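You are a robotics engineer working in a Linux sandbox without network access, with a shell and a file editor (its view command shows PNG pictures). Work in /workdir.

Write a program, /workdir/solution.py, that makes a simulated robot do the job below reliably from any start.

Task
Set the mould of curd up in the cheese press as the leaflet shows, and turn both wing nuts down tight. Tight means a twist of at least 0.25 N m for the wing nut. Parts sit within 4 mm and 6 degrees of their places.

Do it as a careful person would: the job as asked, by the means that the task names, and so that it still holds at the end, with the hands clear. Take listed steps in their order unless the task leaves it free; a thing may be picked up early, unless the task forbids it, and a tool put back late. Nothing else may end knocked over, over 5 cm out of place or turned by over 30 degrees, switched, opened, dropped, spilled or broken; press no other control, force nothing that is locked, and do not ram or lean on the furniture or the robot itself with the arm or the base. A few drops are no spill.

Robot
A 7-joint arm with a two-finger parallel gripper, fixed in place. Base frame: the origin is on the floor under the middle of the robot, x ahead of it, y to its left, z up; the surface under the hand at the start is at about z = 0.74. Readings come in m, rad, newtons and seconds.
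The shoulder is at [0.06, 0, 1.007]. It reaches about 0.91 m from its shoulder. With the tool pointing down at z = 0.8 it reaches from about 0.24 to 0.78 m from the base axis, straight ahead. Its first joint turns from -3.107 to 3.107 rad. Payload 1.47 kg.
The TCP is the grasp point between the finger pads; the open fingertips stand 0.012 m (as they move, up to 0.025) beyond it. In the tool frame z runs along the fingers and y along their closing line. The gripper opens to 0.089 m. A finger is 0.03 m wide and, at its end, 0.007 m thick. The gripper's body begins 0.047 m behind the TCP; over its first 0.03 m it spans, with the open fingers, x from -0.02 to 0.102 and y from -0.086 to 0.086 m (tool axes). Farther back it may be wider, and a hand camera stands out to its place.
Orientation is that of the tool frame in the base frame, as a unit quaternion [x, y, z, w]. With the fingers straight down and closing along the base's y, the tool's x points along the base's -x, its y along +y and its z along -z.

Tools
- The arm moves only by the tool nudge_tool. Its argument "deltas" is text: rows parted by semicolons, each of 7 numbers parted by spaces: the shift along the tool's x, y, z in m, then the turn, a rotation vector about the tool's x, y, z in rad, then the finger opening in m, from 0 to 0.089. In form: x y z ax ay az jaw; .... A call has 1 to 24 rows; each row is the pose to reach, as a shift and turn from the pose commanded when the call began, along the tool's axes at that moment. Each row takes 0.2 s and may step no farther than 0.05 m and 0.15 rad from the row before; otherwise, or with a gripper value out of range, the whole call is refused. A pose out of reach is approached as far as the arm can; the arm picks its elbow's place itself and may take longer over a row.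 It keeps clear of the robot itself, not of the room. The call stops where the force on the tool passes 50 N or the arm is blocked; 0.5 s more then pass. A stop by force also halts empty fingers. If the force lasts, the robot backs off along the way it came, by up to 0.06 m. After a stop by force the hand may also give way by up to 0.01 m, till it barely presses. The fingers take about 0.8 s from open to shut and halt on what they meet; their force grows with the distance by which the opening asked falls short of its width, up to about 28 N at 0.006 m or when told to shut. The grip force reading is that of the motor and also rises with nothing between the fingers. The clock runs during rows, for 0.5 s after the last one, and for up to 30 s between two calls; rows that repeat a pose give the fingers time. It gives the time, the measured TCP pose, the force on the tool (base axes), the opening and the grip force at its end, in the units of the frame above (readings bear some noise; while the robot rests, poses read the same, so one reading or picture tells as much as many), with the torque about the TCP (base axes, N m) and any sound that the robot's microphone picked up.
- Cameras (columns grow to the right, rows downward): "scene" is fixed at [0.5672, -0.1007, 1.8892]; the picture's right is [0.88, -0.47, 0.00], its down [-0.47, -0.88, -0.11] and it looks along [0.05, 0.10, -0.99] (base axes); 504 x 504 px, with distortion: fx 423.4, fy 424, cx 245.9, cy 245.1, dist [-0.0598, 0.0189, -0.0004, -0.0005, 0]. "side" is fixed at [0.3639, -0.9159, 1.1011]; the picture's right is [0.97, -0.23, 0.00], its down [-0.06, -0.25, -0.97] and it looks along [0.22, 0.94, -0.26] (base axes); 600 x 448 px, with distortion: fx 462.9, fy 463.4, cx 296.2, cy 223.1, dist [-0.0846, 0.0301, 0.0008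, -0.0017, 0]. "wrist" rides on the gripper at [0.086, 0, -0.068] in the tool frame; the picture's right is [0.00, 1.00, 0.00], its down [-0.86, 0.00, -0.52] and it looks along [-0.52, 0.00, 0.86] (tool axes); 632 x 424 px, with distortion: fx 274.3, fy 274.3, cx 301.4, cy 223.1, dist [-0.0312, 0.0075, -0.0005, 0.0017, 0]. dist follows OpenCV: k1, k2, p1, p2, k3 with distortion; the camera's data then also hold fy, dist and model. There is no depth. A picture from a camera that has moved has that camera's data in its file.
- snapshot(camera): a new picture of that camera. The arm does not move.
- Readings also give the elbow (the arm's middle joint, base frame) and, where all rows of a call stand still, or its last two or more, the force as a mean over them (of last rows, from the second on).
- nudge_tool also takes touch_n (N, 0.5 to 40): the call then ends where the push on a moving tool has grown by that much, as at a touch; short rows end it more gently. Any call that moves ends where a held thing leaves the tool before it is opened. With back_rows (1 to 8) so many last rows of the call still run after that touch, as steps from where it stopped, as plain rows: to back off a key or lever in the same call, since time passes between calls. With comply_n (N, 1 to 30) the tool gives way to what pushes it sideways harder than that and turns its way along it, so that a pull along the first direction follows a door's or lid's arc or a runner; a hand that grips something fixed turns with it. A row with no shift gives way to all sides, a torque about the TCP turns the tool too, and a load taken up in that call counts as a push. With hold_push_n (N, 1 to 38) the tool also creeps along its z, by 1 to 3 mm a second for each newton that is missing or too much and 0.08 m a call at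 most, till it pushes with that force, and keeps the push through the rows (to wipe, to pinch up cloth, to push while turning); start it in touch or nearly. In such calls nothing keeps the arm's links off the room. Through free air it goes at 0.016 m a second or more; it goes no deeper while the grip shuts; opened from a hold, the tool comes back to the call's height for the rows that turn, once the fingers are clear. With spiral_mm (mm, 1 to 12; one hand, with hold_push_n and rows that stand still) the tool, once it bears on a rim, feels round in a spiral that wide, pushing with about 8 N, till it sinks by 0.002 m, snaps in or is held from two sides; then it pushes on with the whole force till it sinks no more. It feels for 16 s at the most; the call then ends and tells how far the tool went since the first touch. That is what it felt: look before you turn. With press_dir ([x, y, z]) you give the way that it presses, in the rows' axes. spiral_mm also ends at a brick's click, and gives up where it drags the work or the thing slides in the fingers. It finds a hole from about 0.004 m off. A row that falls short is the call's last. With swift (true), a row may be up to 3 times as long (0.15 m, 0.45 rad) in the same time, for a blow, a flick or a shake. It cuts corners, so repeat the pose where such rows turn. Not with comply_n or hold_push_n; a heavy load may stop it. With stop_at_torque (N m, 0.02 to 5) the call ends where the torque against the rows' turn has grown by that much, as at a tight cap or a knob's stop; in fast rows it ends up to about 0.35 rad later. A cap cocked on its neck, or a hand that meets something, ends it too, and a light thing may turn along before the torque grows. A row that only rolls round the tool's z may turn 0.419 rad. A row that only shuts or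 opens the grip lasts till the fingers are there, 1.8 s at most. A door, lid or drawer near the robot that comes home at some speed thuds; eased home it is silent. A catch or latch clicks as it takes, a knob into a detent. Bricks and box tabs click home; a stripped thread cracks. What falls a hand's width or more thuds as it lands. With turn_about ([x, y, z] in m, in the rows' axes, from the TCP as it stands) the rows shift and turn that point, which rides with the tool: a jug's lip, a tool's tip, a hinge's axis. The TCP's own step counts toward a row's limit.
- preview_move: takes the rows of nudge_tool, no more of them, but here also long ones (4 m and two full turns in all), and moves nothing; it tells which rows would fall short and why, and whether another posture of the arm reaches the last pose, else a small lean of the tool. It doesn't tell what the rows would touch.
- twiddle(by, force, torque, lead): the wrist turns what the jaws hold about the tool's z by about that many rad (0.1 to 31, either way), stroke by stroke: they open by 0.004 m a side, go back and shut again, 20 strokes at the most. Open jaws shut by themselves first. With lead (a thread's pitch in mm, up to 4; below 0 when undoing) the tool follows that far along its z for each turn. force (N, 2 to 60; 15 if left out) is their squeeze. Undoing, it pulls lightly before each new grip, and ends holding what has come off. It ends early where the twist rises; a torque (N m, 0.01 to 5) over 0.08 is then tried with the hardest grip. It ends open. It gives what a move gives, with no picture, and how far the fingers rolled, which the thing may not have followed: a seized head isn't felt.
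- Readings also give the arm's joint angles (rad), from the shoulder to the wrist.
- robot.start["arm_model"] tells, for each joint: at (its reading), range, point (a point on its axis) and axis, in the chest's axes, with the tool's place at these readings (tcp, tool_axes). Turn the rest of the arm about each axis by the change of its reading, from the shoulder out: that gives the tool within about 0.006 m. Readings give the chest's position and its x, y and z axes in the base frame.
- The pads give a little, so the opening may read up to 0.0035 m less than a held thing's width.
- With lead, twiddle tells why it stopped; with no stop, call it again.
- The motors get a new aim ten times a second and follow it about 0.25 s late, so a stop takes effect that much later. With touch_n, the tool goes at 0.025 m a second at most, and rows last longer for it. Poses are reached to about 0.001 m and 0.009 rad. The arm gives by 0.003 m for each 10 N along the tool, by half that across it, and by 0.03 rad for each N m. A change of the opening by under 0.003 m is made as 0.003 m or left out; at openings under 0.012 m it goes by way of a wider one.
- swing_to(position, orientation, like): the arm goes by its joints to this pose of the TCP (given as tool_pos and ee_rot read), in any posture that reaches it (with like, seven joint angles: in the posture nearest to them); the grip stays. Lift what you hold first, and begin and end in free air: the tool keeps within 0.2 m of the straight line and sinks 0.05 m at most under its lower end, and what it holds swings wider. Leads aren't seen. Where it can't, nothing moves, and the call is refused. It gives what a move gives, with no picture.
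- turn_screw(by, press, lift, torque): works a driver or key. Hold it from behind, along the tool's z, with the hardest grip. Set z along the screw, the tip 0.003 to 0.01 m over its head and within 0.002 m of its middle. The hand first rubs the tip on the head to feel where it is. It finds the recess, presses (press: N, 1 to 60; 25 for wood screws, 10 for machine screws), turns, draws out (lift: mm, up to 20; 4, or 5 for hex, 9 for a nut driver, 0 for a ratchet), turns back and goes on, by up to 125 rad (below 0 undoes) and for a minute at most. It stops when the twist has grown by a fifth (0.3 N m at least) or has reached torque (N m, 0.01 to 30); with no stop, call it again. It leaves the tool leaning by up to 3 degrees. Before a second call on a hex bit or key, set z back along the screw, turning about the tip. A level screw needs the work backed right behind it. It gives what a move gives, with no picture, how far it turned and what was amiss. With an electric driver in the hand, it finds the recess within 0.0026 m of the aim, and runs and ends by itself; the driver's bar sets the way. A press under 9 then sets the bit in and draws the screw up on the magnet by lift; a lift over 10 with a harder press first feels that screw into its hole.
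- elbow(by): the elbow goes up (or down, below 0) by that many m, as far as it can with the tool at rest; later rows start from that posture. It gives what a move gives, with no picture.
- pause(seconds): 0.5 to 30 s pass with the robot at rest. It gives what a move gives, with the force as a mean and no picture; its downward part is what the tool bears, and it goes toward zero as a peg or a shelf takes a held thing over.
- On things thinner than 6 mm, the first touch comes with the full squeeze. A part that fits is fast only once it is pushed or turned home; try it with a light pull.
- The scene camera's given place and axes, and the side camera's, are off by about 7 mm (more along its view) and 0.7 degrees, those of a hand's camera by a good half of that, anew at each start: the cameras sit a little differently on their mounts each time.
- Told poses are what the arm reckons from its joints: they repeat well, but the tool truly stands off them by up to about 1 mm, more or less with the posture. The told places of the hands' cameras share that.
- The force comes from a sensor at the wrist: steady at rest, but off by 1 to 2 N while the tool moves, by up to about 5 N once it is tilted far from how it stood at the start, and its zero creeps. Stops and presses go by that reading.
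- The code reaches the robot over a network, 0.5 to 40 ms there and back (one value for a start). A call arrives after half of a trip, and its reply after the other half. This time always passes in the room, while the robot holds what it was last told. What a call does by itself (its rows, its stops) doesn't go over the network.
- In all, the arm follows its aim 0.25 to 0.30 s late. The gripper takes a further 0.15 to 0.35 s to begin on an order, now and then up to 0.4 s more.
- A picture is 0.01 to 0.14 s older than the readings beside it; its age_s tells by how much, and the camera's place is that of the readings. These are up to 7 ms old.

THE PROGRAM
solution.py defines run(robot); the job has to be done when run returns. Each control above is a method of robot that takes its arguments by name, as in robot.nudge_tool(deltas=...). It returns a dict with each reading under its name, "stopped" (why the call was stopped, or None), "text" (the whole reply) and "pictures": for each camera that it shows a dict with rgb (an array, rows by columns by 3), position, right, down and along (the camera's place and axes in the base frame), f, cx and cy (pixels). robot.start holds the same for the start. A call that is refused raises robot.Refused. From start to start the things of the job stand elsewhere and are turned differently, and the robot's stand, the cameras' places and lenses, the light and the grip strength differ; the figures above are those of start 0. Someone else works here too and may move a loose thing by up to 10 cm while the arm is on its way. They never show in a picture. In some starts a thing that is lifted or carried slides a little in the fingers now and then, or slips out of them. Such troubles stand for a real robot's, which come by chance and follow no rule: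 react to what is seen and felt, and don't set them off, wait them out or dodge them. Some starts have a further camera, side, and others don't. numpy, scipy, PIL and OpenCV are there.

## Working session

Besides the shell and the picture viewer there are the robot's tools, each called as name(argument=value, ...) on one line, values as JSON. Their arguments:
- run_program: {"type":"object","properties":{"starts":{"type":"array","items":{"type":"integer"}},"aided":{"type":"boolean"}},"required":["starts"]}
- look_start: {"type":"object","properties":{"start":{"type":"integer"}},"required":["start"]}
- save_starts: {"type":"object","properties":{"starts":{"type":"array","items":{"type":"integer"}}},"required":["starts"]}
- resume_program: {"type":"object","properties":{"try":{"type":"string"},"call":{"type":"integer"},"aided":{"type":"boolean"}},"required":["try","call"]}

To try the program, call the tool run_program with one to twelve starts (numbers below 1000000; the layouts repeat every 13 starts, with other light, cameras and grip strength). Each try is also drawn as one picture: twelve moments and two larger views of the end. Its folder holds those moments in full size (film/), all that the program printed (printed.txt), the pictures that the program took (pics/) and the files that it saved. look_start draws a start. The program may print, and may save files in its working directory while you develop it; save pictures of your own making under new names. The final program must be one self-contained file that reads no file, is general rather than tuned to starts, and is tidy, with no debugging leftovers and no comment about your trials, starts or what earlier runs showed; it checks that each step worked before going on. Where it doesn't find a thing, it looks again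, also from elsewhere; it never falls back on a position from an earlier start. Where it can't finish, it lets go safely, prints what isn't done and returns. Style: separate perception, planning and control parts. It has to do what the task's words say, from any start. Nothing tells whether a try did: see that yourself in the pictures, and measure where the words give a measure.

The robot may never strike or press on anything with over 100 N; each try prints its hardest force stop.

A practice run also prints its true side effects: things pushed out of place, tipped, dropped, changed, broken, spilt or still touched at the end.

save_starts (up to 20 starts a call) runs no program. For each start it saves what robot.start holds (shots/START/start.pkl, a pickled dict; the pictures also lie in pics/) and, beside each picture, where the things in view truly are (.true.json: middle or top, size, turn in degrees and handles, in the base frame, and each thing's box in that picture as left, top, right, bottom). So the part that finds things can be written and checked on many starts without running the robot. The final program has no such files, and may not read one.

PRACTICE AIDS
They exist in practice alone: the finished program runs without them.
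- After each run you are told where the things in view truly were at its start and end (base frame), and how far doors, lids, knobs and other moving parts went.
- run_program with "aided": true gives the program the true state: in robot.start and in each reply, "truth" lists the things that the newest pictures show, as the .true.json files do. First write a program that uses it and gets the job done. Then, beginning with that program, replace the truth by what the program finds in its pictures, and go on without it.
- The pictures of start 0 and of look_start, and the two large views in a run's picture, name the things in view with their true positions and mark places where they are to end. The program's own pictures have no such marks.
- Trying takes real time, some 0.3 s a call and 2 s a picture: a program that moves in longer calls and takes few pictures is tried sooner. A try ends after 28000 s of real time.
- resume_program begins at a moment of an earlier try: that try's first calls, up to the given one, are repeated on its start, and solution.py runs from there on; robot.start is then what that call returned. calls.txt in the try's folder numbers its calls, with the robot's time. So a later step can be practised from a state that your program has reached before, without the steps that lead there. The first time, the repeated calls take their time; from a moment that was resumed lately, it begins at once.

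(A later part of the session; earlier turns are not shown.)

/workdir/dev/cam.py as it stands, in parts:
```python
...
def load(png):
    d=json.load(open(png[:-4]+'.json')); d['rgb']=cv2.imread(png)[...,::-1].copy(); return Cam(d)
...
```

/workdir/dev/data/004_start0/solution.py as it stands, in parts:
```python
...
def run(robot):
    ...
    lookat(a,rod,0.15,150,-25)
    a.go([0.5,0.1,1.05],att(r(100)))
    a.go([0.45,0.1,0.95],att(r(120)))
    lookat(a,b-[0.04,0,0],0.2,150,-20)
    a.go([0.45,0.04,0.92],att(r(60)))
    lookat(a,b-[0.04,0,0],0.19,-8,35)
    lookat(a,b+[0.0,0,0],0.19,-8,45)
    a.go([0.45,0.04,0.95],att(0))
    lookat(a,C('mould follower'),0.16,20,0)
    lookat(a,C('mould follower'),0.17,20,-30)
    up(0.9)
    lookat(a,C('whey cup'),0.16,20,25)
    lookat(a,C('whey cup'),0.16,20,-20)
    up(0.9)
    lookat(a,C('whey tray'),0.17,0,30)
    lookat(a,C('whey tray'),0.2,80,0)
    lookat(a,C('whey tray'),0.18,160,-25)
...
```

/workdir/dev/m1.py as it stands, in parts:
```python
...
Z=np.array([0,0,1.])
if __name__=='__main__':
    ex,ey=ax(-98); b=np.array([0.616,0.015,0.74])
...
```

View /workdir/view/a.png

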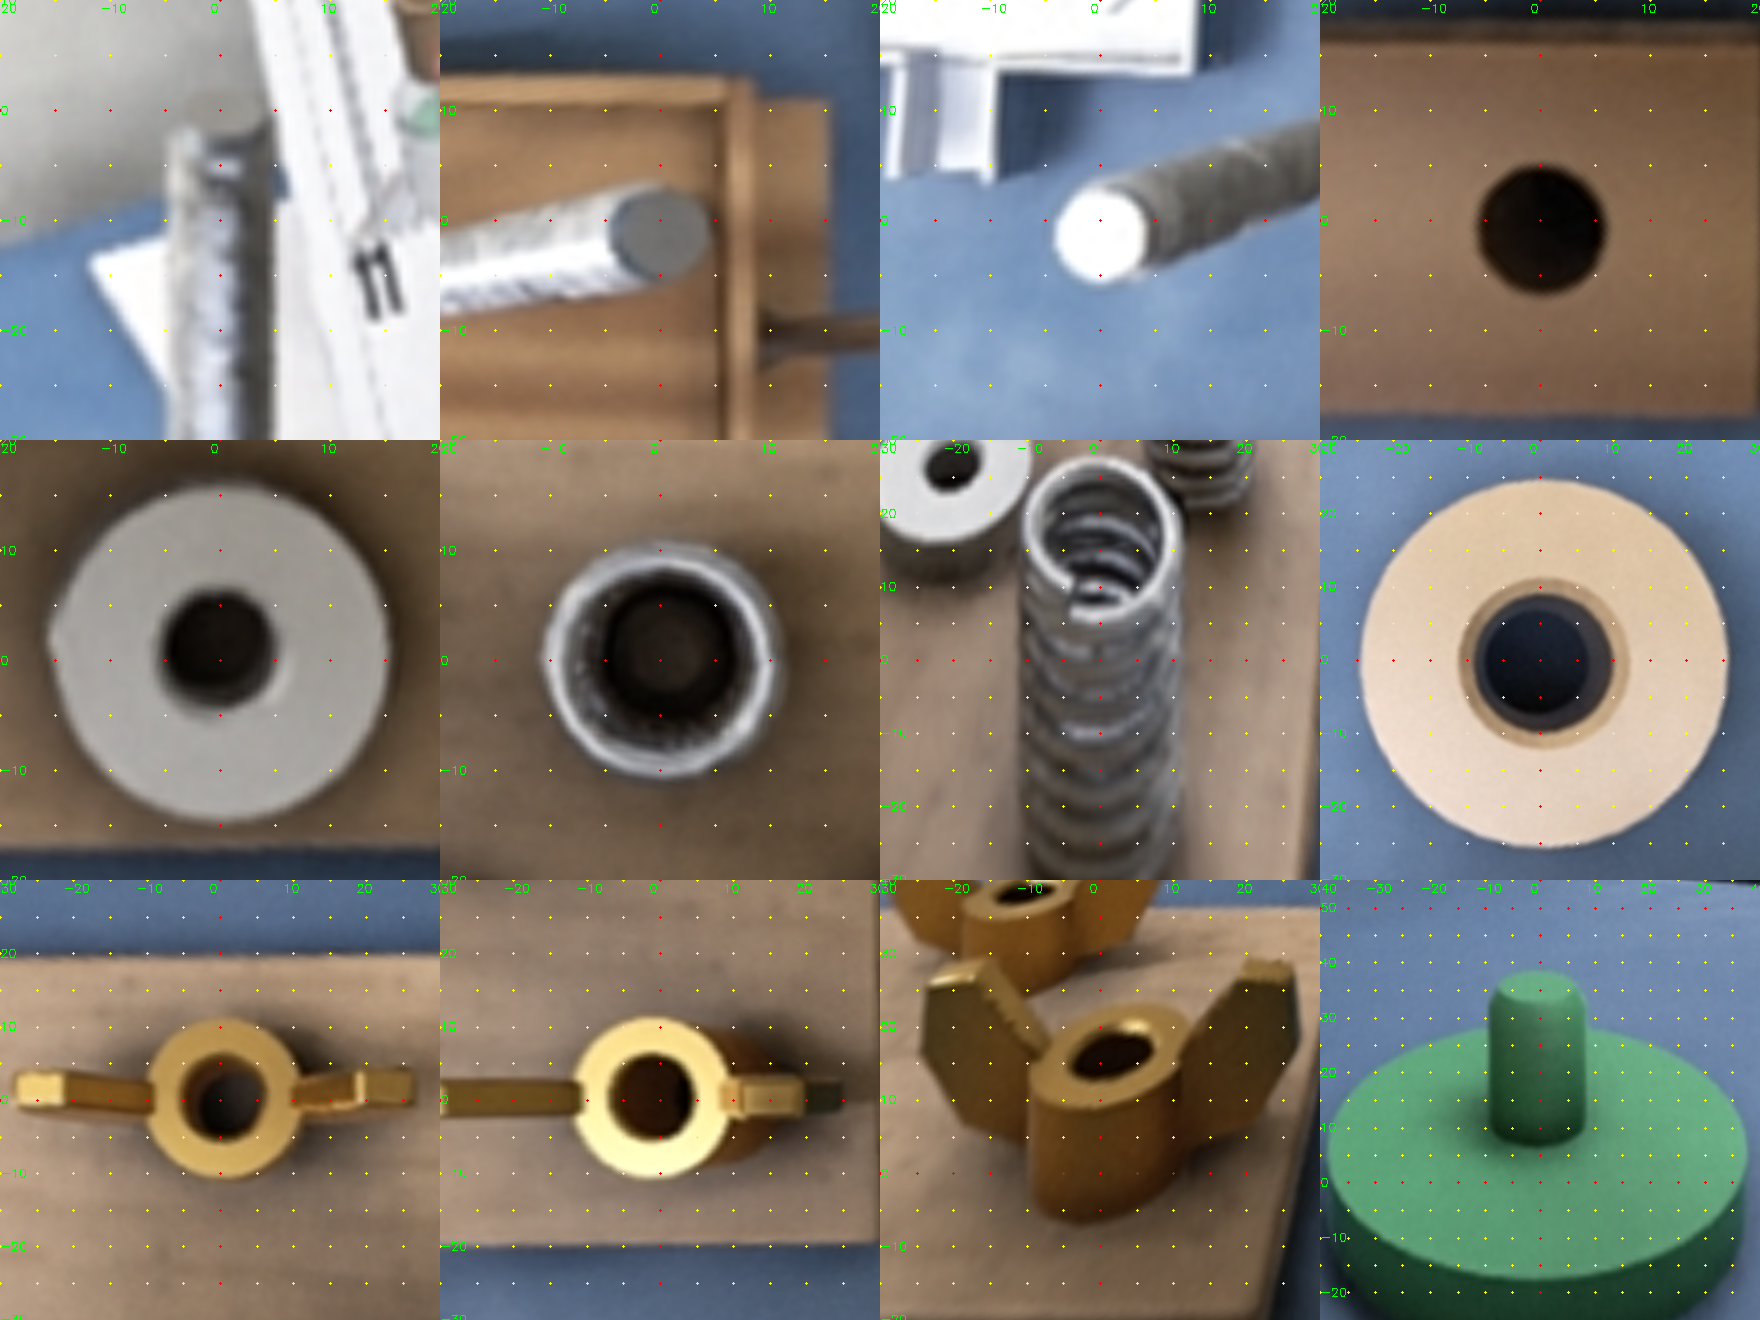

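```bash
cd /workdir/dev; mkdir -p src
cat > src/10_geometry.py <<'E'
"""Sets a mould of curd up in a cheese press and turns its two wing nuts down tight.

The file has five parts: geometry, models of the things, perception (wrist camera),
planning (reach, clearance, grasps, paths) and control (moves, skills, the job).
Lengths are in metres, angles in radians, poses are 4 x 4 matrices.
"""
from dataclasses import dataclass, field
from functools import lru_cache
from itertools import product

import cv2
import numpy as np
from scipy.optimize import least_squares
from scipy.spatial.transform import Rotation

MM = 0.001
DEG = np.pi / 180
UP = np.array([0.0, 0.0, 1.0])


# ======================================================================================
# Geometry
# ======================================================================================

def pose(shift=(0, 0, 0), turn=(0, 0, 0)):
    """The pose with this position and this rotation vector."""
    matrix = np.eye(4)
    matrix[:3, :3] = cv2.Rodrigues(np.asarray(turn, float))[0]
    matrix[:3, 3] = shift
    return matrix


def inverse(matrix):
    result = np.eye(4)
    result[:3, :3] = matrix[:3, :3].T
    result[:3, 3] = -matrix[:3, :3].T @ matrix[:3, 3]
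    return result


def apply(matrix, points):
    return np.asarray(points, float) @ matrix[:3, :3].T + matrix[:3, 3]


def moved(matrix, shift=(0, 0, 0), turn=(0, 0, 0)):
    """The pose shifted, and turned about its own origin, along the outer axes."""
    result = pose(turn=turn) @ matrix
    result[:3, 3] = matrix[:3, 3] + shift
    return result


def raised(matrix, height):
    return moved(matrix, height * UP)


def turn_of(matrix):
    return Rotation.from_matrix(matrix[:3, :3]).as_rotvec()


def yaw_of(matrix):
    return np.arctan2(matrix[1, 0], matrix[0, 0])


def wrap(angle, period=2 * np.pi):
    return (angle + period / 2) % period - period / 2


def length(vectors):
    return np.linalg.norm(vectors, axis=-1)


def unit(vectors):
    return vectors / np.maximum(length(vectors), 1e-12)[..., None]


def heading(angle):
    return np.stack([np.cos(angle), np.sin(angle), np.zeros_like(angle)], axis=-1)


def spaced(low, high, step):
    return np.linspace(low, high, max(2, int(np.ceil(abs(high - low) / step)) + 1))


def _slab(start, way, low, high):
    """Where lines start + t * way enter and leave the range low..high."""
    way = np.where(np.abs(way) < 1e-9, 1e-9, way)
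    first, second = (low - start) / way, (high - start) / way
    return np.minimum(first, second), np.maximum(first, second)


class Box:
    """A solid box, given by its ranges along x, y and z."""

    def __init__(self, x, y, z):
        self.low, self.high = np.sort(np.array([x, y, z], float)).T

    def distance(self, points):
        beyond = np.maximum(self.low - points, points - self.high)
        return length(np.maximum(beyond, 0)) + np.minimum(beyond.max(axis=-1), 0)

    def crossed(self, points, eye):
        """The length of each line from a point to the eye that lies in the solid."""
        enter, leave = _slab(points, eye - points, self.low, self.high)
        share = np.minimum(leave.min(axis=1), 1) - np.maximum(enter.max(axis=1), 0)
        return np.maximum(share, 0) * length(eye - points)

    def skin(self, step):
        grid = np.array(list(product(*(spaced(a, b, step) for a, b in zip(self.low, self.high)))))
        return grid[self.distance(grid) > -1e-6]


class Tube:
    """An upright cylinder, with a bore if inner is given."""

    def __init__(self, outer, z, inner=0.0, at=(0, 0)):
        self.outer, self.inner, self.z, self.at = outer, inner, z, np.array(at, float)

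    def distance(self, points):
        radius = length(points[:, :2] - self.at)
        across = radius - self.outer
        if self.inner:
            across = np.maximum(across, self.inner - radius)
        along = np.maximum(self.z[0] - points[:, 2], points[:, 2] - self.z[1])
        outside = np.hypot(np.maximum(across, 0), np.maximum(along, 0))
        return outside + np.minimum(np.maximum(across, along), 0)

    def crossed(self, points, eye):
        """The length of each line from a point to the eye that lies in the solid."""
        way, start = eye - points, points[:, :2] - self.at
        enter, leave = np.clip(_slab(points[:, 2], way[:, 2], *self.z), 0, 1)
        square = np.maximum((way[:, :2] ** 2).sum(axis=1), 1e-12)
        middle = -(start * way[:, :2]).sum(axis=1) / square

        def within(radius):
            half = middle ** 2 - ((start ** 2).sum(axis=1) - radius ** 2) / square
            half = np.sqrt(np.maximum(half, 0))
            share = np.minimum(leave, middle + half) - np.maximum(enter, middle - half)
            return np.maximum(share, 0)

        return (within(self.outer) - within(self.inner)) * length(way)

    def skin(self, step):
        circles = [radius * heading(spaced(0, 2 * np.pi, step / max(radius, MM))[1:])
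                   for radius in spaced(self.inner, self.outer, step)]
        disc = np.vstack(circles) + [*self.at, 0]
        grid = np.vstack([disc + z * UP for z in spaced(*self.z, step)])
        return grid[self.distance(grid) > -1e-6]


E
cat > src/20_models.py <<'E'
# ======================================================================================
# Models of the things and of the hand
# ======================================================================================
# An edge is a table with one row per sample: its point, its tangent, the way out of the
# face that it bounds, and a tint. The tint weighs red, green and blue so that the sum
# falls on the way out; with ANY, every change of colour counts.

ANY = (0, 0, 0)
WOOD = (1.0, 0, -0.6)
WHITE = (0.3, 0.3, 0.4)
PALE = (0.9, 0.3, -0.3)
GREEN = (-0.4, 1.3, -0.6)
BRASS = (1.0, 0.3, -1.6)
BLUE = (-1.3, -0.2, 0.7)
NOT_BLUE = (1.3, 0.2, -0.7)
EDGE_STEP = 2 * MM


def ring(radius, z, tint, at=(0, 0), hole=False):
    count = int(np.clip(2 * np.pi * radius / EDGE_STEP, 28, 90))
    out = heading(np.linspace(0, 2 * np.pi, count, endpoint=False))
    return np.hstack([radius * out + [*at, z], np.cross(UP, out), -out if hole else out,
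                      np.tile(tint, (count, 1))])


def line(start, end, out, tint):
    start, way = np.array(start, float), np.subtract(end, start)
    count = int(np.clip(length(way) / EDGE_STEP, 2, 36))
    points = start + np.outer((np.arange(count) + 0.75) / (count + 0.5), way)
    return np.hstack([points, np.tile([*unit(way), *out, *tint], (count, 1))])


def border(corners, z, tint):
    """Level lines through the corners; the face lies to their left."""
    points = np.array([[x, y, z] for x, y in corners])
    return np.vstack([line(a, b, np.cross(unit(b - a), UP), tint)
                      for a, b in zip(points, points[1:])])


def rectangle(x, y, z, tint):
    return border([(x[0], y[0]), (x[1], y[0]), (x[1], y[1]), (x[0], y[1]), (x[0], y[0])], z, tint)


def flanks(tube, tint, eye):
    """The two lines along which a cylinder's side turns away from the eye."""
    way = eye[:2] - tube.at
    spread = np.arccos(min(1.0, tube.outer / max(length(way), MM)))
    lines = []
    for out in heading(np.arctan2(way[1], way[0]) + np.array([spread, -spread])):
        foot = tube.outer * out + [*tube.at, 0]
        lines.append(line(foot + tube.z[0] * UP, foot + tube.z[1] * UP, out, tint))
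    return np.vstack(lines) if spread > 0.5 else np.empty((0, 12))


def both(half):
    return -half, half


@dataclass(eq=False)
class Shape:
    """A kind of thing, with its origin under its middle."""
    name: str
    solids: list
    outline: list = ()          # level edges that are seen from above, to find it by
    details: list = ()          # further edges, to measure it by
    sides: list = ()            # (tube, tint) of cylinders whose flanks are seen
    period: float = 0.0         # the turn after which it looks the same; 0 if it is round

    def __post_init__(self):
        self.skin = np.vstack([solid.skin(7 * MM) for solid in self.solids])
        self.radius = length(self.skin[:, :2]).max()
        self.height = self.skin[:, 2].max()

    def edges(self, eye):
        return np.vstack([*self.outline, *self.details,
                          *(flanks(tube, tint, eye) for tube, tint in self.sides)])

    def distance(self, points):
        return np.min([solid.distance(points) for solid in self.solids], axis=0)

    def hides(self, points, eye):
        return sum(solid.crossed(points, eye) for solid in self.solids) > 1.2 * MM


def press_shape(w=0.108, y0=-0.124, y1=0.060, h=0.022, pw=0.063, p0=-0.058, p1=0.060, ph=0.054, rh=0.058,
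                cr=0.0235, cy=-0.088, rx=0.082, rt=0.247, rr=0.005, tr=0.0042):
    plate = both(w), (y0, y1)
    rods = [Tube(rr, (h, rt), at=(x, 0)) for x in both(rx)]
    return Shape(
        "press", [Box(*plate, (0, h)), Box(both(pw), (p0, p1), (h, rh)), *rods],
        outline=[rectangle(*plate, h, WOOD), ring(cr, h, WOOD, (0, cy), hole=True)],
        details=[rectangle(*plate, 0, WOOD),
                 border([(pw, p0), (pw, p1), (-pw, p1), (-pw, p0)], rh, WOOD),
                 *(ring(tr, rt, ANY, rod.at) for rod in rods)],
        sides=[(Tube(rr, (0.17, rt - 2 * MM), at=rod.at), ANY) for rod in rods], period=2 * np.pi)


def board_shape(l=0.115, w=0.045, h=0.008):
    return Shape("peg board", [Box(both(l), both(w), (0, h))],
                 outline=[rectangle(both(l), both(w), h, WOOD)], period=np.pi)


def cup_shape(r=0.0225, ri=0.0205, h=0.033, rb=0.022):
    wall = Tube(r, (0, h), ri)
    return Shape("whey cup", [wall], outline=[ring(ri, h, NOT_BLUE)],
                 details=[ring(rb, 0, BLUE)], sides=[(wall, BLUE)])


def tray_shape(w=0.056, d=0.052, h=0.018, sw=0.012, sl=0.078, sh=0.018):
    return Shape("whey tray", [Box(both(w), both(d), (0, h)), Box(both(sw), (-sl, -d), (0, sh))],
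                 outline=[border([(sw, -d), (w, -d), (w, d), (-w, d), (-w, -d), (-sw, -d)], h, PALE),
                          border([(sw, -sl), (sw, -d)], sh, PALE), border([(-sw, -d), (-sw, -sl)], sh, PALE)],
                 period=2 * np.pi)


def mould_shape(r=0.041, ri=0.038, h=0.072, rb=0.041):
    wall = Tube(r, (0, h), ri)
    return Shape("mould", [wall], outline=[ring(r, h, PALE)],
                 details=[ring(ri, h, WHITE, hole=True), ring(rb, 0, PALE)], sides=[(wall, PALE)])


def follower_shape(r=0.037, h=0.010, kr=0.008, kt=0.036, tr=0.006, rb=0.036):
    knob = Tube(kr, (h, kt - 0.004))
    return Shape("follower", [Tube(r, (0, h)), knob, Tube(tr, (h, kt))], outline=[ring(r, h, GREEN)],
                 details=[ring(tr, kt, ANY), ring(rb, 0, GREEN)], sides=[(knob, ANY)])


def block_shape(r=0.025, h=0.048, ri=0.0095, hi=0.046, rb=0.025):
    wall = Tube(r, (0, h), 0.0115)
    return Shape("pusher block", [wall], outline=[ring(r, h, WOOD), ring(ri, hi, WOOD, hole=True)],
                 details=[ring(rb, 0, WOOD)], sides=[(wall, WOOD)])


def bar_shape(l=0.102, w=0.017, h=0.016, hx=0.082, hr=0.0058):
    face = both(l), both(w)
    return Shape("press bar", [Box(*face, (0, h))],
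                 outline=[rectangle(*face, h, WOOD), *(ring(hr, h, WOOD, (x, 0), hole=True) for x in both(hx))],
                 details=[rectangle(*face, 0, WOOD)], period=np.pi)


def spring_shape(r=0.011, h=0.040, ro=0.0105, ri=0.008, ht=0.039):
    coil = Tube(r, (0, h - 0.002), ri)
    return Shape("spring", [coil], outline=[ring(ro, ht, WHITE), ring(ri, ht, WHITE, hole=True)],
                 sides=[(coil, ANY)])


def washer_shape(r=0.015, h=0.008, ri=0.0055, hi=0.007):
    return Shape("washer", [Tube(r, (0, h), 0.0068)], outline=[ring(r, h, WHITE), ring(ri, hi, WHITE, hole=True)])


def nut_shape(r=0.0105, h=0.015, ri=0.0057, t=0.00225, x1=0.018, x2=0.023, z2=0.027, x3=0.026, z3=0.022):
    hub = Tube(r, (0, h), ri)
    profile = [(r, h), (x1, z2), (x2, z2), (x3, z3)]
    wings = [line((end * a[0], side * t, a[1]), (end * b[0], side * t, b[1]), (0, side, 0), ANY)
             for end, side in product((-1, 1), (-1, 1)) for a, b in zip(profile, profile[1:])]
    solids = [Box((end * a, end * b), both(t), z) for end in (-1, 1)
              for a, b, z in [(r, x1, (0.003, h)), (x1, x3, (0.008, z3)), (x1, x2, (z3, z2))]]
    return Shape("wing nut", [hub, *solids], outline=[ring(r, h, BRASS), ring(ri, h, WOOD, hole=True)],
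                 details=wings, sides=[(hub, ANY)], period=np.pi)


def finger_swing(gap):
    """How far out and how far forward a finger's outer joint stands at this opening."""
    out = gap / 2 - 0.009
    return out + 0.035, np.sqrt(0.055 ** 2 - out ** 2) - 0.091


def finger_reach(gap):
    """How far the fingertips stand beyond the TCP."""
    return finger_swing(gap)[1] + 0.061


@lru_cache(maxsize=None)
def _hand_shape(millimetres):
    half = millimetres * MM / 2
    out, forward = finger_swing(2 * half)
    tip = finger_reach(2 * half)
    solids = [Box(both(0.023), both(0.053), (-0.075, -0.047)),
              Box(both(0.031), both(0.053), (-0.11, -0.075)),
              Box(both(0.038), both(0.051), (-0.18, -0.11)),
              Box((-0.059, -0.03), both(0.017), (-0.127, -0.082)),
              Box((0.078, 0.113), both(0.014), (-0.1, -0.062)),
              Box((0.03, 0.085), both(0.006), (-0.135, -0.092))]
    for side in (-1, 1):
        solids += [
            Box(both(0.016), (side * half, side * (half + 0.007)), (tip - 0.015, tip)),
            Box(both(0.016), (side * half, side * (half + 0.013)), (tip - 0.058, tip - 0.015)),
            Box(both(0.016), (side * half, side * out), (forward, tip - 0.04)),
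            Box(both(0.007), (side * 0.05, side * (out + 0.022)), (forward - 0.03, forward + 0.008))]
    return Shape("hand", solids)


def hand_shape(gap):
    """Palm, camera, fingers and knuckles in the tool's frame."""
    return _hand_shape(round(gap / MM))


E
cat > src/30_perception.py <<'E'
# ======================================================================================
# Perception
# ======================================================================================

class Picture:
    """A picture, with its lens and the pose that the robot told for its camera."""

    def __init__(self, data, tool=None, gap=0.0):
        self.rgb = cv2.GaussianBlur(np.asarray(data["rgb"], np.float32), (0, 0), 0.7)
        self.focal = np.array([data["f"], data.get("fy", data["f"])])
        self.centre = np.array([data["cx"], data["cy"]])
        self.distortion = np.array(data.get("dist", np.zeros(5)), float)
        axes = np.column_stack([data["right"], data["down"], data["along"]])
        self.told = pose(data["position"], Rotation.from_matrix(axes).as_rotvec())
        self.tool, self.gap = tool, gap

    def project(self, points):
        """The pixels of points that are given in the camera's frame."""
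        depth = np.maximum(points[..., 2], MM)
        x, y = np.clip(points[..., 0] / depth, -3, 3), np.clip(points[..., 1] / depth, -3, 3)
        k1, k2, p1, p2, k3 = self.distortion
        r2 = x * x + y * y
        radial = 1 + r2 * (k1 + r2 * (k2 + r2 * k3))
        bent = np.stack([x * radial + 2 * p1 * x * y + p2 * (r2 + 2 * x * x),
                         y * radial + 2 * p2 * x * y + p1 * (r2 + 2 * y * y)], axis=-1)
        return bent * self.focal + self.centre

    def holds(self, pixels):
        return np.all((pixels > 3) & (pixels < np.array(self.rgb.shape[1::-1]) - 4), axis=-1)

    def colours(self, pixels):
        return cv2.remap(self.rgb, pixels.astype(np.float32), None, cv2.INTER_LINEAR,
                         borderMode=cv2.BORDER_REPLICATE)


class EdgeMatch:
    """The picture's edges that lie next to a model's edges, within so many pixels."""
    LEAST_CONTRAST = 0.022
    AMPLE_CONTRAST = 0.12

    def __init__(self, picture, edges, to_camera, reach):
        self.picture, self.points = picture, edges[:, :3]
        pixels, ahead, outside = (picture.project(apply(to_camera, self.points + 0.2 * MM * way))
                                  for way in (0, edges[:, 3:6], edges[:, 6:9]))
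        tangent = unit(ahead - pixels)
        normal = tangent[:, ::-1] * [1, -1]
        normal[((outside - pixels) * normal).sum(axis=1) < 0] *= -1

        steps = np.arange(-reach - 1, reach + 1.01, 0.5)
        scan = pixels[:, None] + steps[:, None] * normal[:, None]
        profile = np.mean([picture.colours(scan + side * tangent[:, None])
                           for side in (-1, 0, 1)], axis=0)
        fall = profile[:, :-2] - profile[:, 2:]
        tint = edges[:, None, 9:]
        contrast = np.where(tint.any(axis=2), (fall * tint).sum(axis=2), 0.6 * length(fall))
        contrast /= profile.mean(axis=(1, 2))[:, None] + 40

        before, here, after = contrast[:, :-2], contrast[:, 1:-1], contrast[:, 2:]
        steps = steps[2:-2]
        peak = (here >= before) & (here > after) & (here > self.LEAST_CONTRAST)
        merit = peak * np.tanh(here / self.AMPLE_CONTRAST) * np.exp(-0.7 * (steps / reach) ** 2)
        best = np.arange(len(pixels)), merit.argmax(axis=1)
        bend = np.minimum(before[best] - 2 * here[best] + after[best], -1e-9)
        offset = steps[best[1]] + np.clip(0.25 * (before[best] - after[best]) / bend, -0.5, 0.5)

        self.weight = peak[best] * np.sqrt(np.tanh(np.abs(here[best]) / self.AMPLE_CONTRAST))
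        self.normal, self.found = normal, pixels + offset[:, None] * normal

    def misses(self, to_camera):
        pixels = self.picture.project(apply(to_camera, self.points))
        return ((pixels - self.found) * self.normal).sum(axis=1)

    def agrees(self, to_camera):
        return (self.weight > 0) & (np.abs(self.misses(to_camera)) < 1.0)


E
cat > build.sh <<'E'
#!/bin/bash
# build.sh [extra files...]: concatenates src into ../solution.py and sol.py
cd /workdir/dev; cat src/*.py > sol.py; cat src/*.py "$@" > ../solution.py
E
chmod +x build.sh; ./build.sh; cat > dims.py <<'E'
from sol import *
import sol, json, glob, inspect, sys
MOUNT=np.eye(4); MOUNT[:3,:3]=np.array([[0,1,0],[-0.8555,0,-0.5178],[-0.5178,0,0.8555]]).T; MOUNT[:3,3]=[0.0865,0,-0.0686]
def loadpic(f,gap=0.089):
    d=json.load(open(f[:-4]+'.json')); d['rgb']=cv2.imread(f)[...,::-1]; p=Picture(d,None,gap); p.tool=p.told@inverse(MOUNT); p.name=f.split('/')[-1][:3]; p.raw=d['rgb']; return p
if __name__=='__main__':
    pics=[loadpic(f) for f in sorted(glob.glob('data/004_start0/pics/*wrist.png'))[1:]]
    T=json.load(open('../shots/0/pics/000_scene.true.json'))['things']
    fn={'base':press_shape,'cup':cup_shape,'tray':tray_shape,'mould':mould_shape,'follower':follower_shape,'block':block_shape,'bar':bar_shape,'spring':spring_shape,'washer':washer_shape,'nut':nut_shape,'board':board_shape}
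    things=[]
    for t in T:
        k=t['name'].split()[-1]; P=pose([*t['centre'][:2],t['foot_top_z'][0]],[0,0,t['yaw']*DEG])
        if k=='base': P=P@pose([0,0.032,0])
        if k=='tray': P=P@pose([0,0.013,0])
        things.append([k,fn[k](),P])
    x0=np.load('x0.npy'); E=pose(x0[:3],x0[3:])
    def vis(i,sh,P,pic):
        C=pic.told@E; eye=C[:3,3]; e=sh.edges(apply(inverse(P),eye)); W=apply(P,e[:,:3]); c=apply(inverse(C),W)
        ok=pic.holds(pic.project(c))&(c[:,2]>0.03)&(length(c)<(0.42 if sh.name=='press' else 0.26))
        if ok.sum()<10: return e,ok&False
        for s,Q in [(t[1],t[2]) for j,t in enumerate(things) if j!=i]+[(sh,P),(hand_shape(0.089),pic.tool)]:
            I=inverse(Q); ok&=~s.hides(apply(I,W),apply(I,eye))
        return e,ok
    for i,(k,sh,P0) in enumerate(things):
        if len(sys.argv)>1 and k not in sys.argv[1:]: continue
        d0={n:p.default for n,p in inspect.signature(fn[k]).parameters.items()}; names=list(d0); x=np.zeros(3+len(names))
        mk=lambda x:(fn[k](**{n:d0[n]+v*MM for n,v in zip(names,x[3:])}),moved(P0,[x[0]*MM,x[1]*MM,0],[0,0,x[2]*DEG]))
        for reach in (5,4,3,2,2,2):
            sh,P=mk(x); A=[];b=[];ag=[]
            var=[mk(x+0.001*np.eye(len(x))[j]) for j in range(len(x))]
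            for pic in pics:
                e,ok=vis(i,sh,P,pic)
                if ok.sum()<10: continue
                C=pic.told@E; m=EdgeMatch(pic,e[ok],inverse(C)@P,reach); r=m.misses(inverse(C)@P); ag.append(m.agrees(inverse(C)@P)); J=[]
                for s2,P2 in var:
                    e2=s2.edges(apply(inverse(P2),C[:3,3]))
                    if len(e2)!=len(e): J.append(r*0); continue
                    m.points=e2[ok,:3]; J.append((m.misses(inverse(C)@P2)-r)/0.001)
                w=m.weight/np.sqrt(1+(r/(0.25*reach))**2); A.append(np.array(J).T*w[:,None]); b.append(r*w)
            A=np.vstack(A); b=np.concatenate(b); x-=np.linalg.solve(A.T@A+0.5*np.eye(len(x)),A.T@b)
        print(k,np.round(x[:3],2),len(ag),'agree %.2f'%np.concatenate(ag).mean(),{n:round(float(d0[n]*1000+v),2) for n,v in zip(names,x[3:])})
E
time python3 dims.py
```

```text
Traceback (most recent call last):
  File "/workdir/dev/dims.py", line 40, in <module>
    A=np.vstack(A); b=np.concatenate(b); x-=np.linalg.solve(A.T@A+0.5*np.eye(len(x)),A.T@b)
ValueError: need at least one array to concatenate

real	0m1.250s
user	0m1.086s
sys	0m0.230s
```

```bash
cd /workdir/dev; python3 - <<'E'
s=open('src/20_models.py').read()
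i=s.index('@lru_cache')
s=s[:i]+'''PALM = [Box(both(0.023), both(0.053), (-0.075, -0.047)),
        Box(both(0.031), both(0.053), (-0.11, -0.075)),
        Box(both(0.038), both(0.051), (-0.18, -0.11)),
        Box((-0.059, -0.03), both(0.017), (-0.127, -0.082))]
CAMERA = [Box((0.078, 0.113), both(0.014), (-0.1, -0.062)),
          Box((0.03, 0.085), both(0.006), (-0.135, -0.092))]


@lru_cache(maxsize=None)
def _hand_shapes(millimetres):
    half = millimetres * MM / 2
    out, forward = finger_swing(2 * half)
    tip = finger_reach(2 * half)
    fingers = []
    for side in (-1, 1):
        fingers += [
            Box(both(0.016), (side * half, side * (half + 0.007)), (tip - 0.015, tip)),
            Box(both(0.016), (side * half, side * (half + 0.013)), (tip - 0.058, tip - 0.015)),
            Box(both(0.016), (side * half, side * out), (forward, tip - 0.04)),
            Box(both(0.007), (side * 0.04, side * (out + 0.022)), (forward - 0.03, forward + 0.008))]
    return Shape("fingers", fingers), Shape("hand", fingers + PALM + CAMERA)


def finger_shape(gap):
    """The fingers and their knuckles, in the tool's frame."""
    return _hand_shapes(round(gap / MM))[0]


def hand_shape(gap):
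    """The fingers with the palm and the camera, in the tool's frame."""
    return _hand_shapes(round(gap / MM))[1]


'''
open('src/20_models.py','w').write(s)
E
sed -i 's/hand_shape(0.089)/finger_shape(0.089)/' dims.py; ./build.sh; time python3 dims.py
```

```text
base [-1.79 -0.02 -0.38] 24 agree 0.78 {'w': 107.99, 'y0': -122.26, 'y1': 61.68, 'h': 20.82, 'pw': 63.72, 'p0': -58.0, 'p1': 59.53, 'ph': 54.0, 'rh': 56.12, 'cr': 23.41, 'cy': -88.32, 'rx': 82.02, 'rt': 247.31, 'rr': 4.49, 'tr': 4.11}
cup [ 0.26 -0.08 -0.  ] 8 agree 0.64 {'r': 21.99, 'ri': 20.55, 'h': 32.88, 'rb': 20.91}
tray [-0.14  0.18  0.1 ] 6 agree 1.00 {'w': 55.85, 'd': 51.78, 'h': 17.53, 'sw': 11.88, 'sl': 78.0, 'sh': 17.21}
mould [ 0.45 -0.7  -0.  ] 5 agree 0.75 {'r': 41.18, 'ri': 38.54, 'h': 72.21, 'rb': 39.58}
follower [ 0.42 -0.53  0.  ] 6 agree 0.93 {'r': 36.74, 'h': 11.97, 'kr': 8.78, 'kt': 35.98, 'tr': 6.9, 'rb': 34.71}
block [-0.25 -0.42  0.  ] 5 agree 0.95 {'r': 25.03, 'h': 47.95, 'ri': 9.54, 'hi': 45.97, 'rb': 24.77}
bar [-0.26 -0.17  0.25] 3 agree 0.97 {'l': 101.97, 'w': 16.87, 'h': 15.51, 'hx': 82.04, 'hr': 5.69}
spring [-0.02 -0.79 -0.  ] 3 agree 0.83 {'r': 11.31, 'h': 40.0, 'ro': 10.39, 'ri': 8.38, 'ht': 38.46}
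washer [-0.16 -0.46 -0.  ] 7 agree 0.99 {'r': 15.08, 'h': 7.84, 'ri': 5.25, 'hi': 7.0}
bar [-0.2  -0.22 -0.46] 8 agree 0.94 {'l': 101.85, 'w': 16.94, 'h': 15.8, 'hx': 81.98, 'hr': 5.79}
spring [-0.31  0.16 -0.  ] 5 agree 0.70 {'r': 11.05, 'h': 40.0, 'ro': 10.37, 'ri': 8.41, 'ht': 38.22}
washer [ 0.52  0.22 -0.  ] 7 agree 0.99 {'r': 15.09, 'h': 7.92, 'ri': 5.29, 'hi': 6.99}
nut [ 0.07 -0.47  0.28] 6 agree 0.76 {'r': 10.53, 'h': 14.81, 'ri': 5.6, 't': 2.2, 'x1': 17.22, 'x2': 23.15, 'z2': 25.78, 'x3': 26.02, 'z3': 22.03}
nut [ 0.62 -0.56  0.36] 7 agree 0.71 {'r': 10.59, 'h': 14.61, 'ri': 5.39, 't': 2.31, 'x1': 17.3, 'x2': 23.76, 'z2': 26.15, 'x3': 25.78, 'z3': 21.88}
board [ 0.24 -0.37  0.33] 7 agree 0.96 {'l': 114.77, 'w': 44.87, 'h': 7.42}
real	0m5.031s
user	0m5.080s
sys	0m0.124s
```

```bash
cd /workdir/dev; cat > m3.py <<'E'
from dims import *
import pickle
for s in range(13):
    d=pickle.load(open(f'../shots/{s}/start.pkl','rb')); p=Picture(d['pictures']['wrist']); m=d['arm_model']
    T=np.eye(4); T[:3,:3]=np.array(d['chest axes']).T@np.array(m['tool_axes']).T; T[:3,3]=d['tool_pos']
    M=inverse(T)@p.told; T2=pose(d['tool_pos'],Rotation.from_quat(d['ee_rot']).as_rotvec())
    print(s,np.round(M[:3,3]*1000,2),np.round(turn_of(inverse(MOUNT)@M)*1000,2),np.round(turn_of(inverse(T)@T2)*1000,1),d['finger_gap'],d['pictures']['wrist']['dist'])
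p=loadpic('data/004_start0/pics/113_wrist.png'); x0=np.load('x0.npy'); C=MOUNT@pose(x0[:3],x0[3:])
s=5; im=cv2.resize((255*(p.raw[260:400,110:470,::-1]/255.)**0.6).astype('u1'),None,fx=s,fy=s,interpolation=cv2.INTER_CUBIC)
g=0.0887;tip=finger_reach(g); print(tip)
for sd in (-1,1):
    y=sd*g/2
    for a,b in [((-0.015,y,tip-0.03),(-0.015,y,tip)),((-0.015,y,tip),(0.015,y,tip)),((0.015,y,tip),(0.015,y+sd*0.007,tip)),((0.015,y,tip-0.03),(0.015,y,tip))]:
        for u in p.project(apply(inverse(C),line(a,b,UP,ANY)[:,:3])): cv2.circle(im,tuple(np.round((u-[110,260]+0.5)*s-0.5).astype(int)),2,(0,0,255),-1)
cv2.imwrite('../view/a.png',im)
E
python3 m3.py
```

```text
0 [ 86.58   0.11 -68.73] [ 0.3  -0.56 -0.07] [0.1 0.3 0. ] 0.0887 [-0.0312  0.0075 -0.0005  0.0017  0.    ]
1 [ 86.54   0.34 -68.56] [ 0.58  1.46 -0.51] [ 0.7 -0.5 -0.4] 0.0888 [-0.0312  0.0075 -0.0005  0.0017  0.    ]
2 [ 86.54   0.2  -68.48] [-0.27  0.64  0.88] [-0.7 -1.1  0.5] 0.0888 [-0.0312  0.0075 -0.0005  0.0017  0.    ]
3 [ 86.47   0.12 -68.84] [ 1.36 -0.5  -0.88] [ 1.   0.5 -0.1] 0.0888 [-0.0312  0.0075 -0.0005  0.0017  0.    ]
4 [ 86.57   0.21 -68.73] [ 0.76 -0.8  -0.6 ] [-0.3  0.4  0.3] 0.0888 [-0.0312  0.0075 -0.0005  0.0017  0.    ]
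5 [ 85.7    0.3  -67.13] [ 0.64 -0.59  0.19] [-0.9 -0.5 -1.4] 0.0888 [-0.0312  0.0075 -0.0005  0.0017  0.    ]
6 [ 86.33   0.16 -68.66] [ 0.8   0.67 -0.37] [-0.2 -0.5  0.1] 0.0888 [-0.0312  0.0075 -0.0005  0.0017  0.    ]
7 [ 86.65   0.26 -68.74] [ 0.82 -0.85 -0.71] [-0.8 -0.7  0.1] 0.0888 [-0.0312  0.0075 -0.0005  0.0017  0.    ]
8 [ 86.41   0.14 -68.59] [ 1.2  -0.65  0.29] [-0.4 -0.1 -0.4] 0.0889 [-0.0312  0.0075 -0.0005  0.0017  0.    ]
9 [ 86.31   0.54 -68.58] [ 0.66  1.31 -0.09] [ 0.7 -0.2  0.7] 0.0887 [-0.0312  0.0075 -0.0005  0.0017  0.    ]
10 [ 8.650e+01 -2.000e-02 -6.862e+01] [0.57 1.29 0.02] [-0.7 -0.6 -0.4] 0.089 [-0.0312  0.0075 -0.0005  0.0017  0.    ]
11 [ 86.45   0.32 -68.64] [2.21 0.9  0.29] [ 0.1 -0.7  0.6] 0.0888 [-0.0312  0.0075 -0.0005  0.0017  0.    ]
12 [ 86.53   0.36 -68.67] [ 1.57 -0.39 -0.27] [ 0.7 -0.4  0.1] 0.0888 [-0.0312  0.0075 -0.0005  0.0017  0.    ]
0.012135228728464266
```

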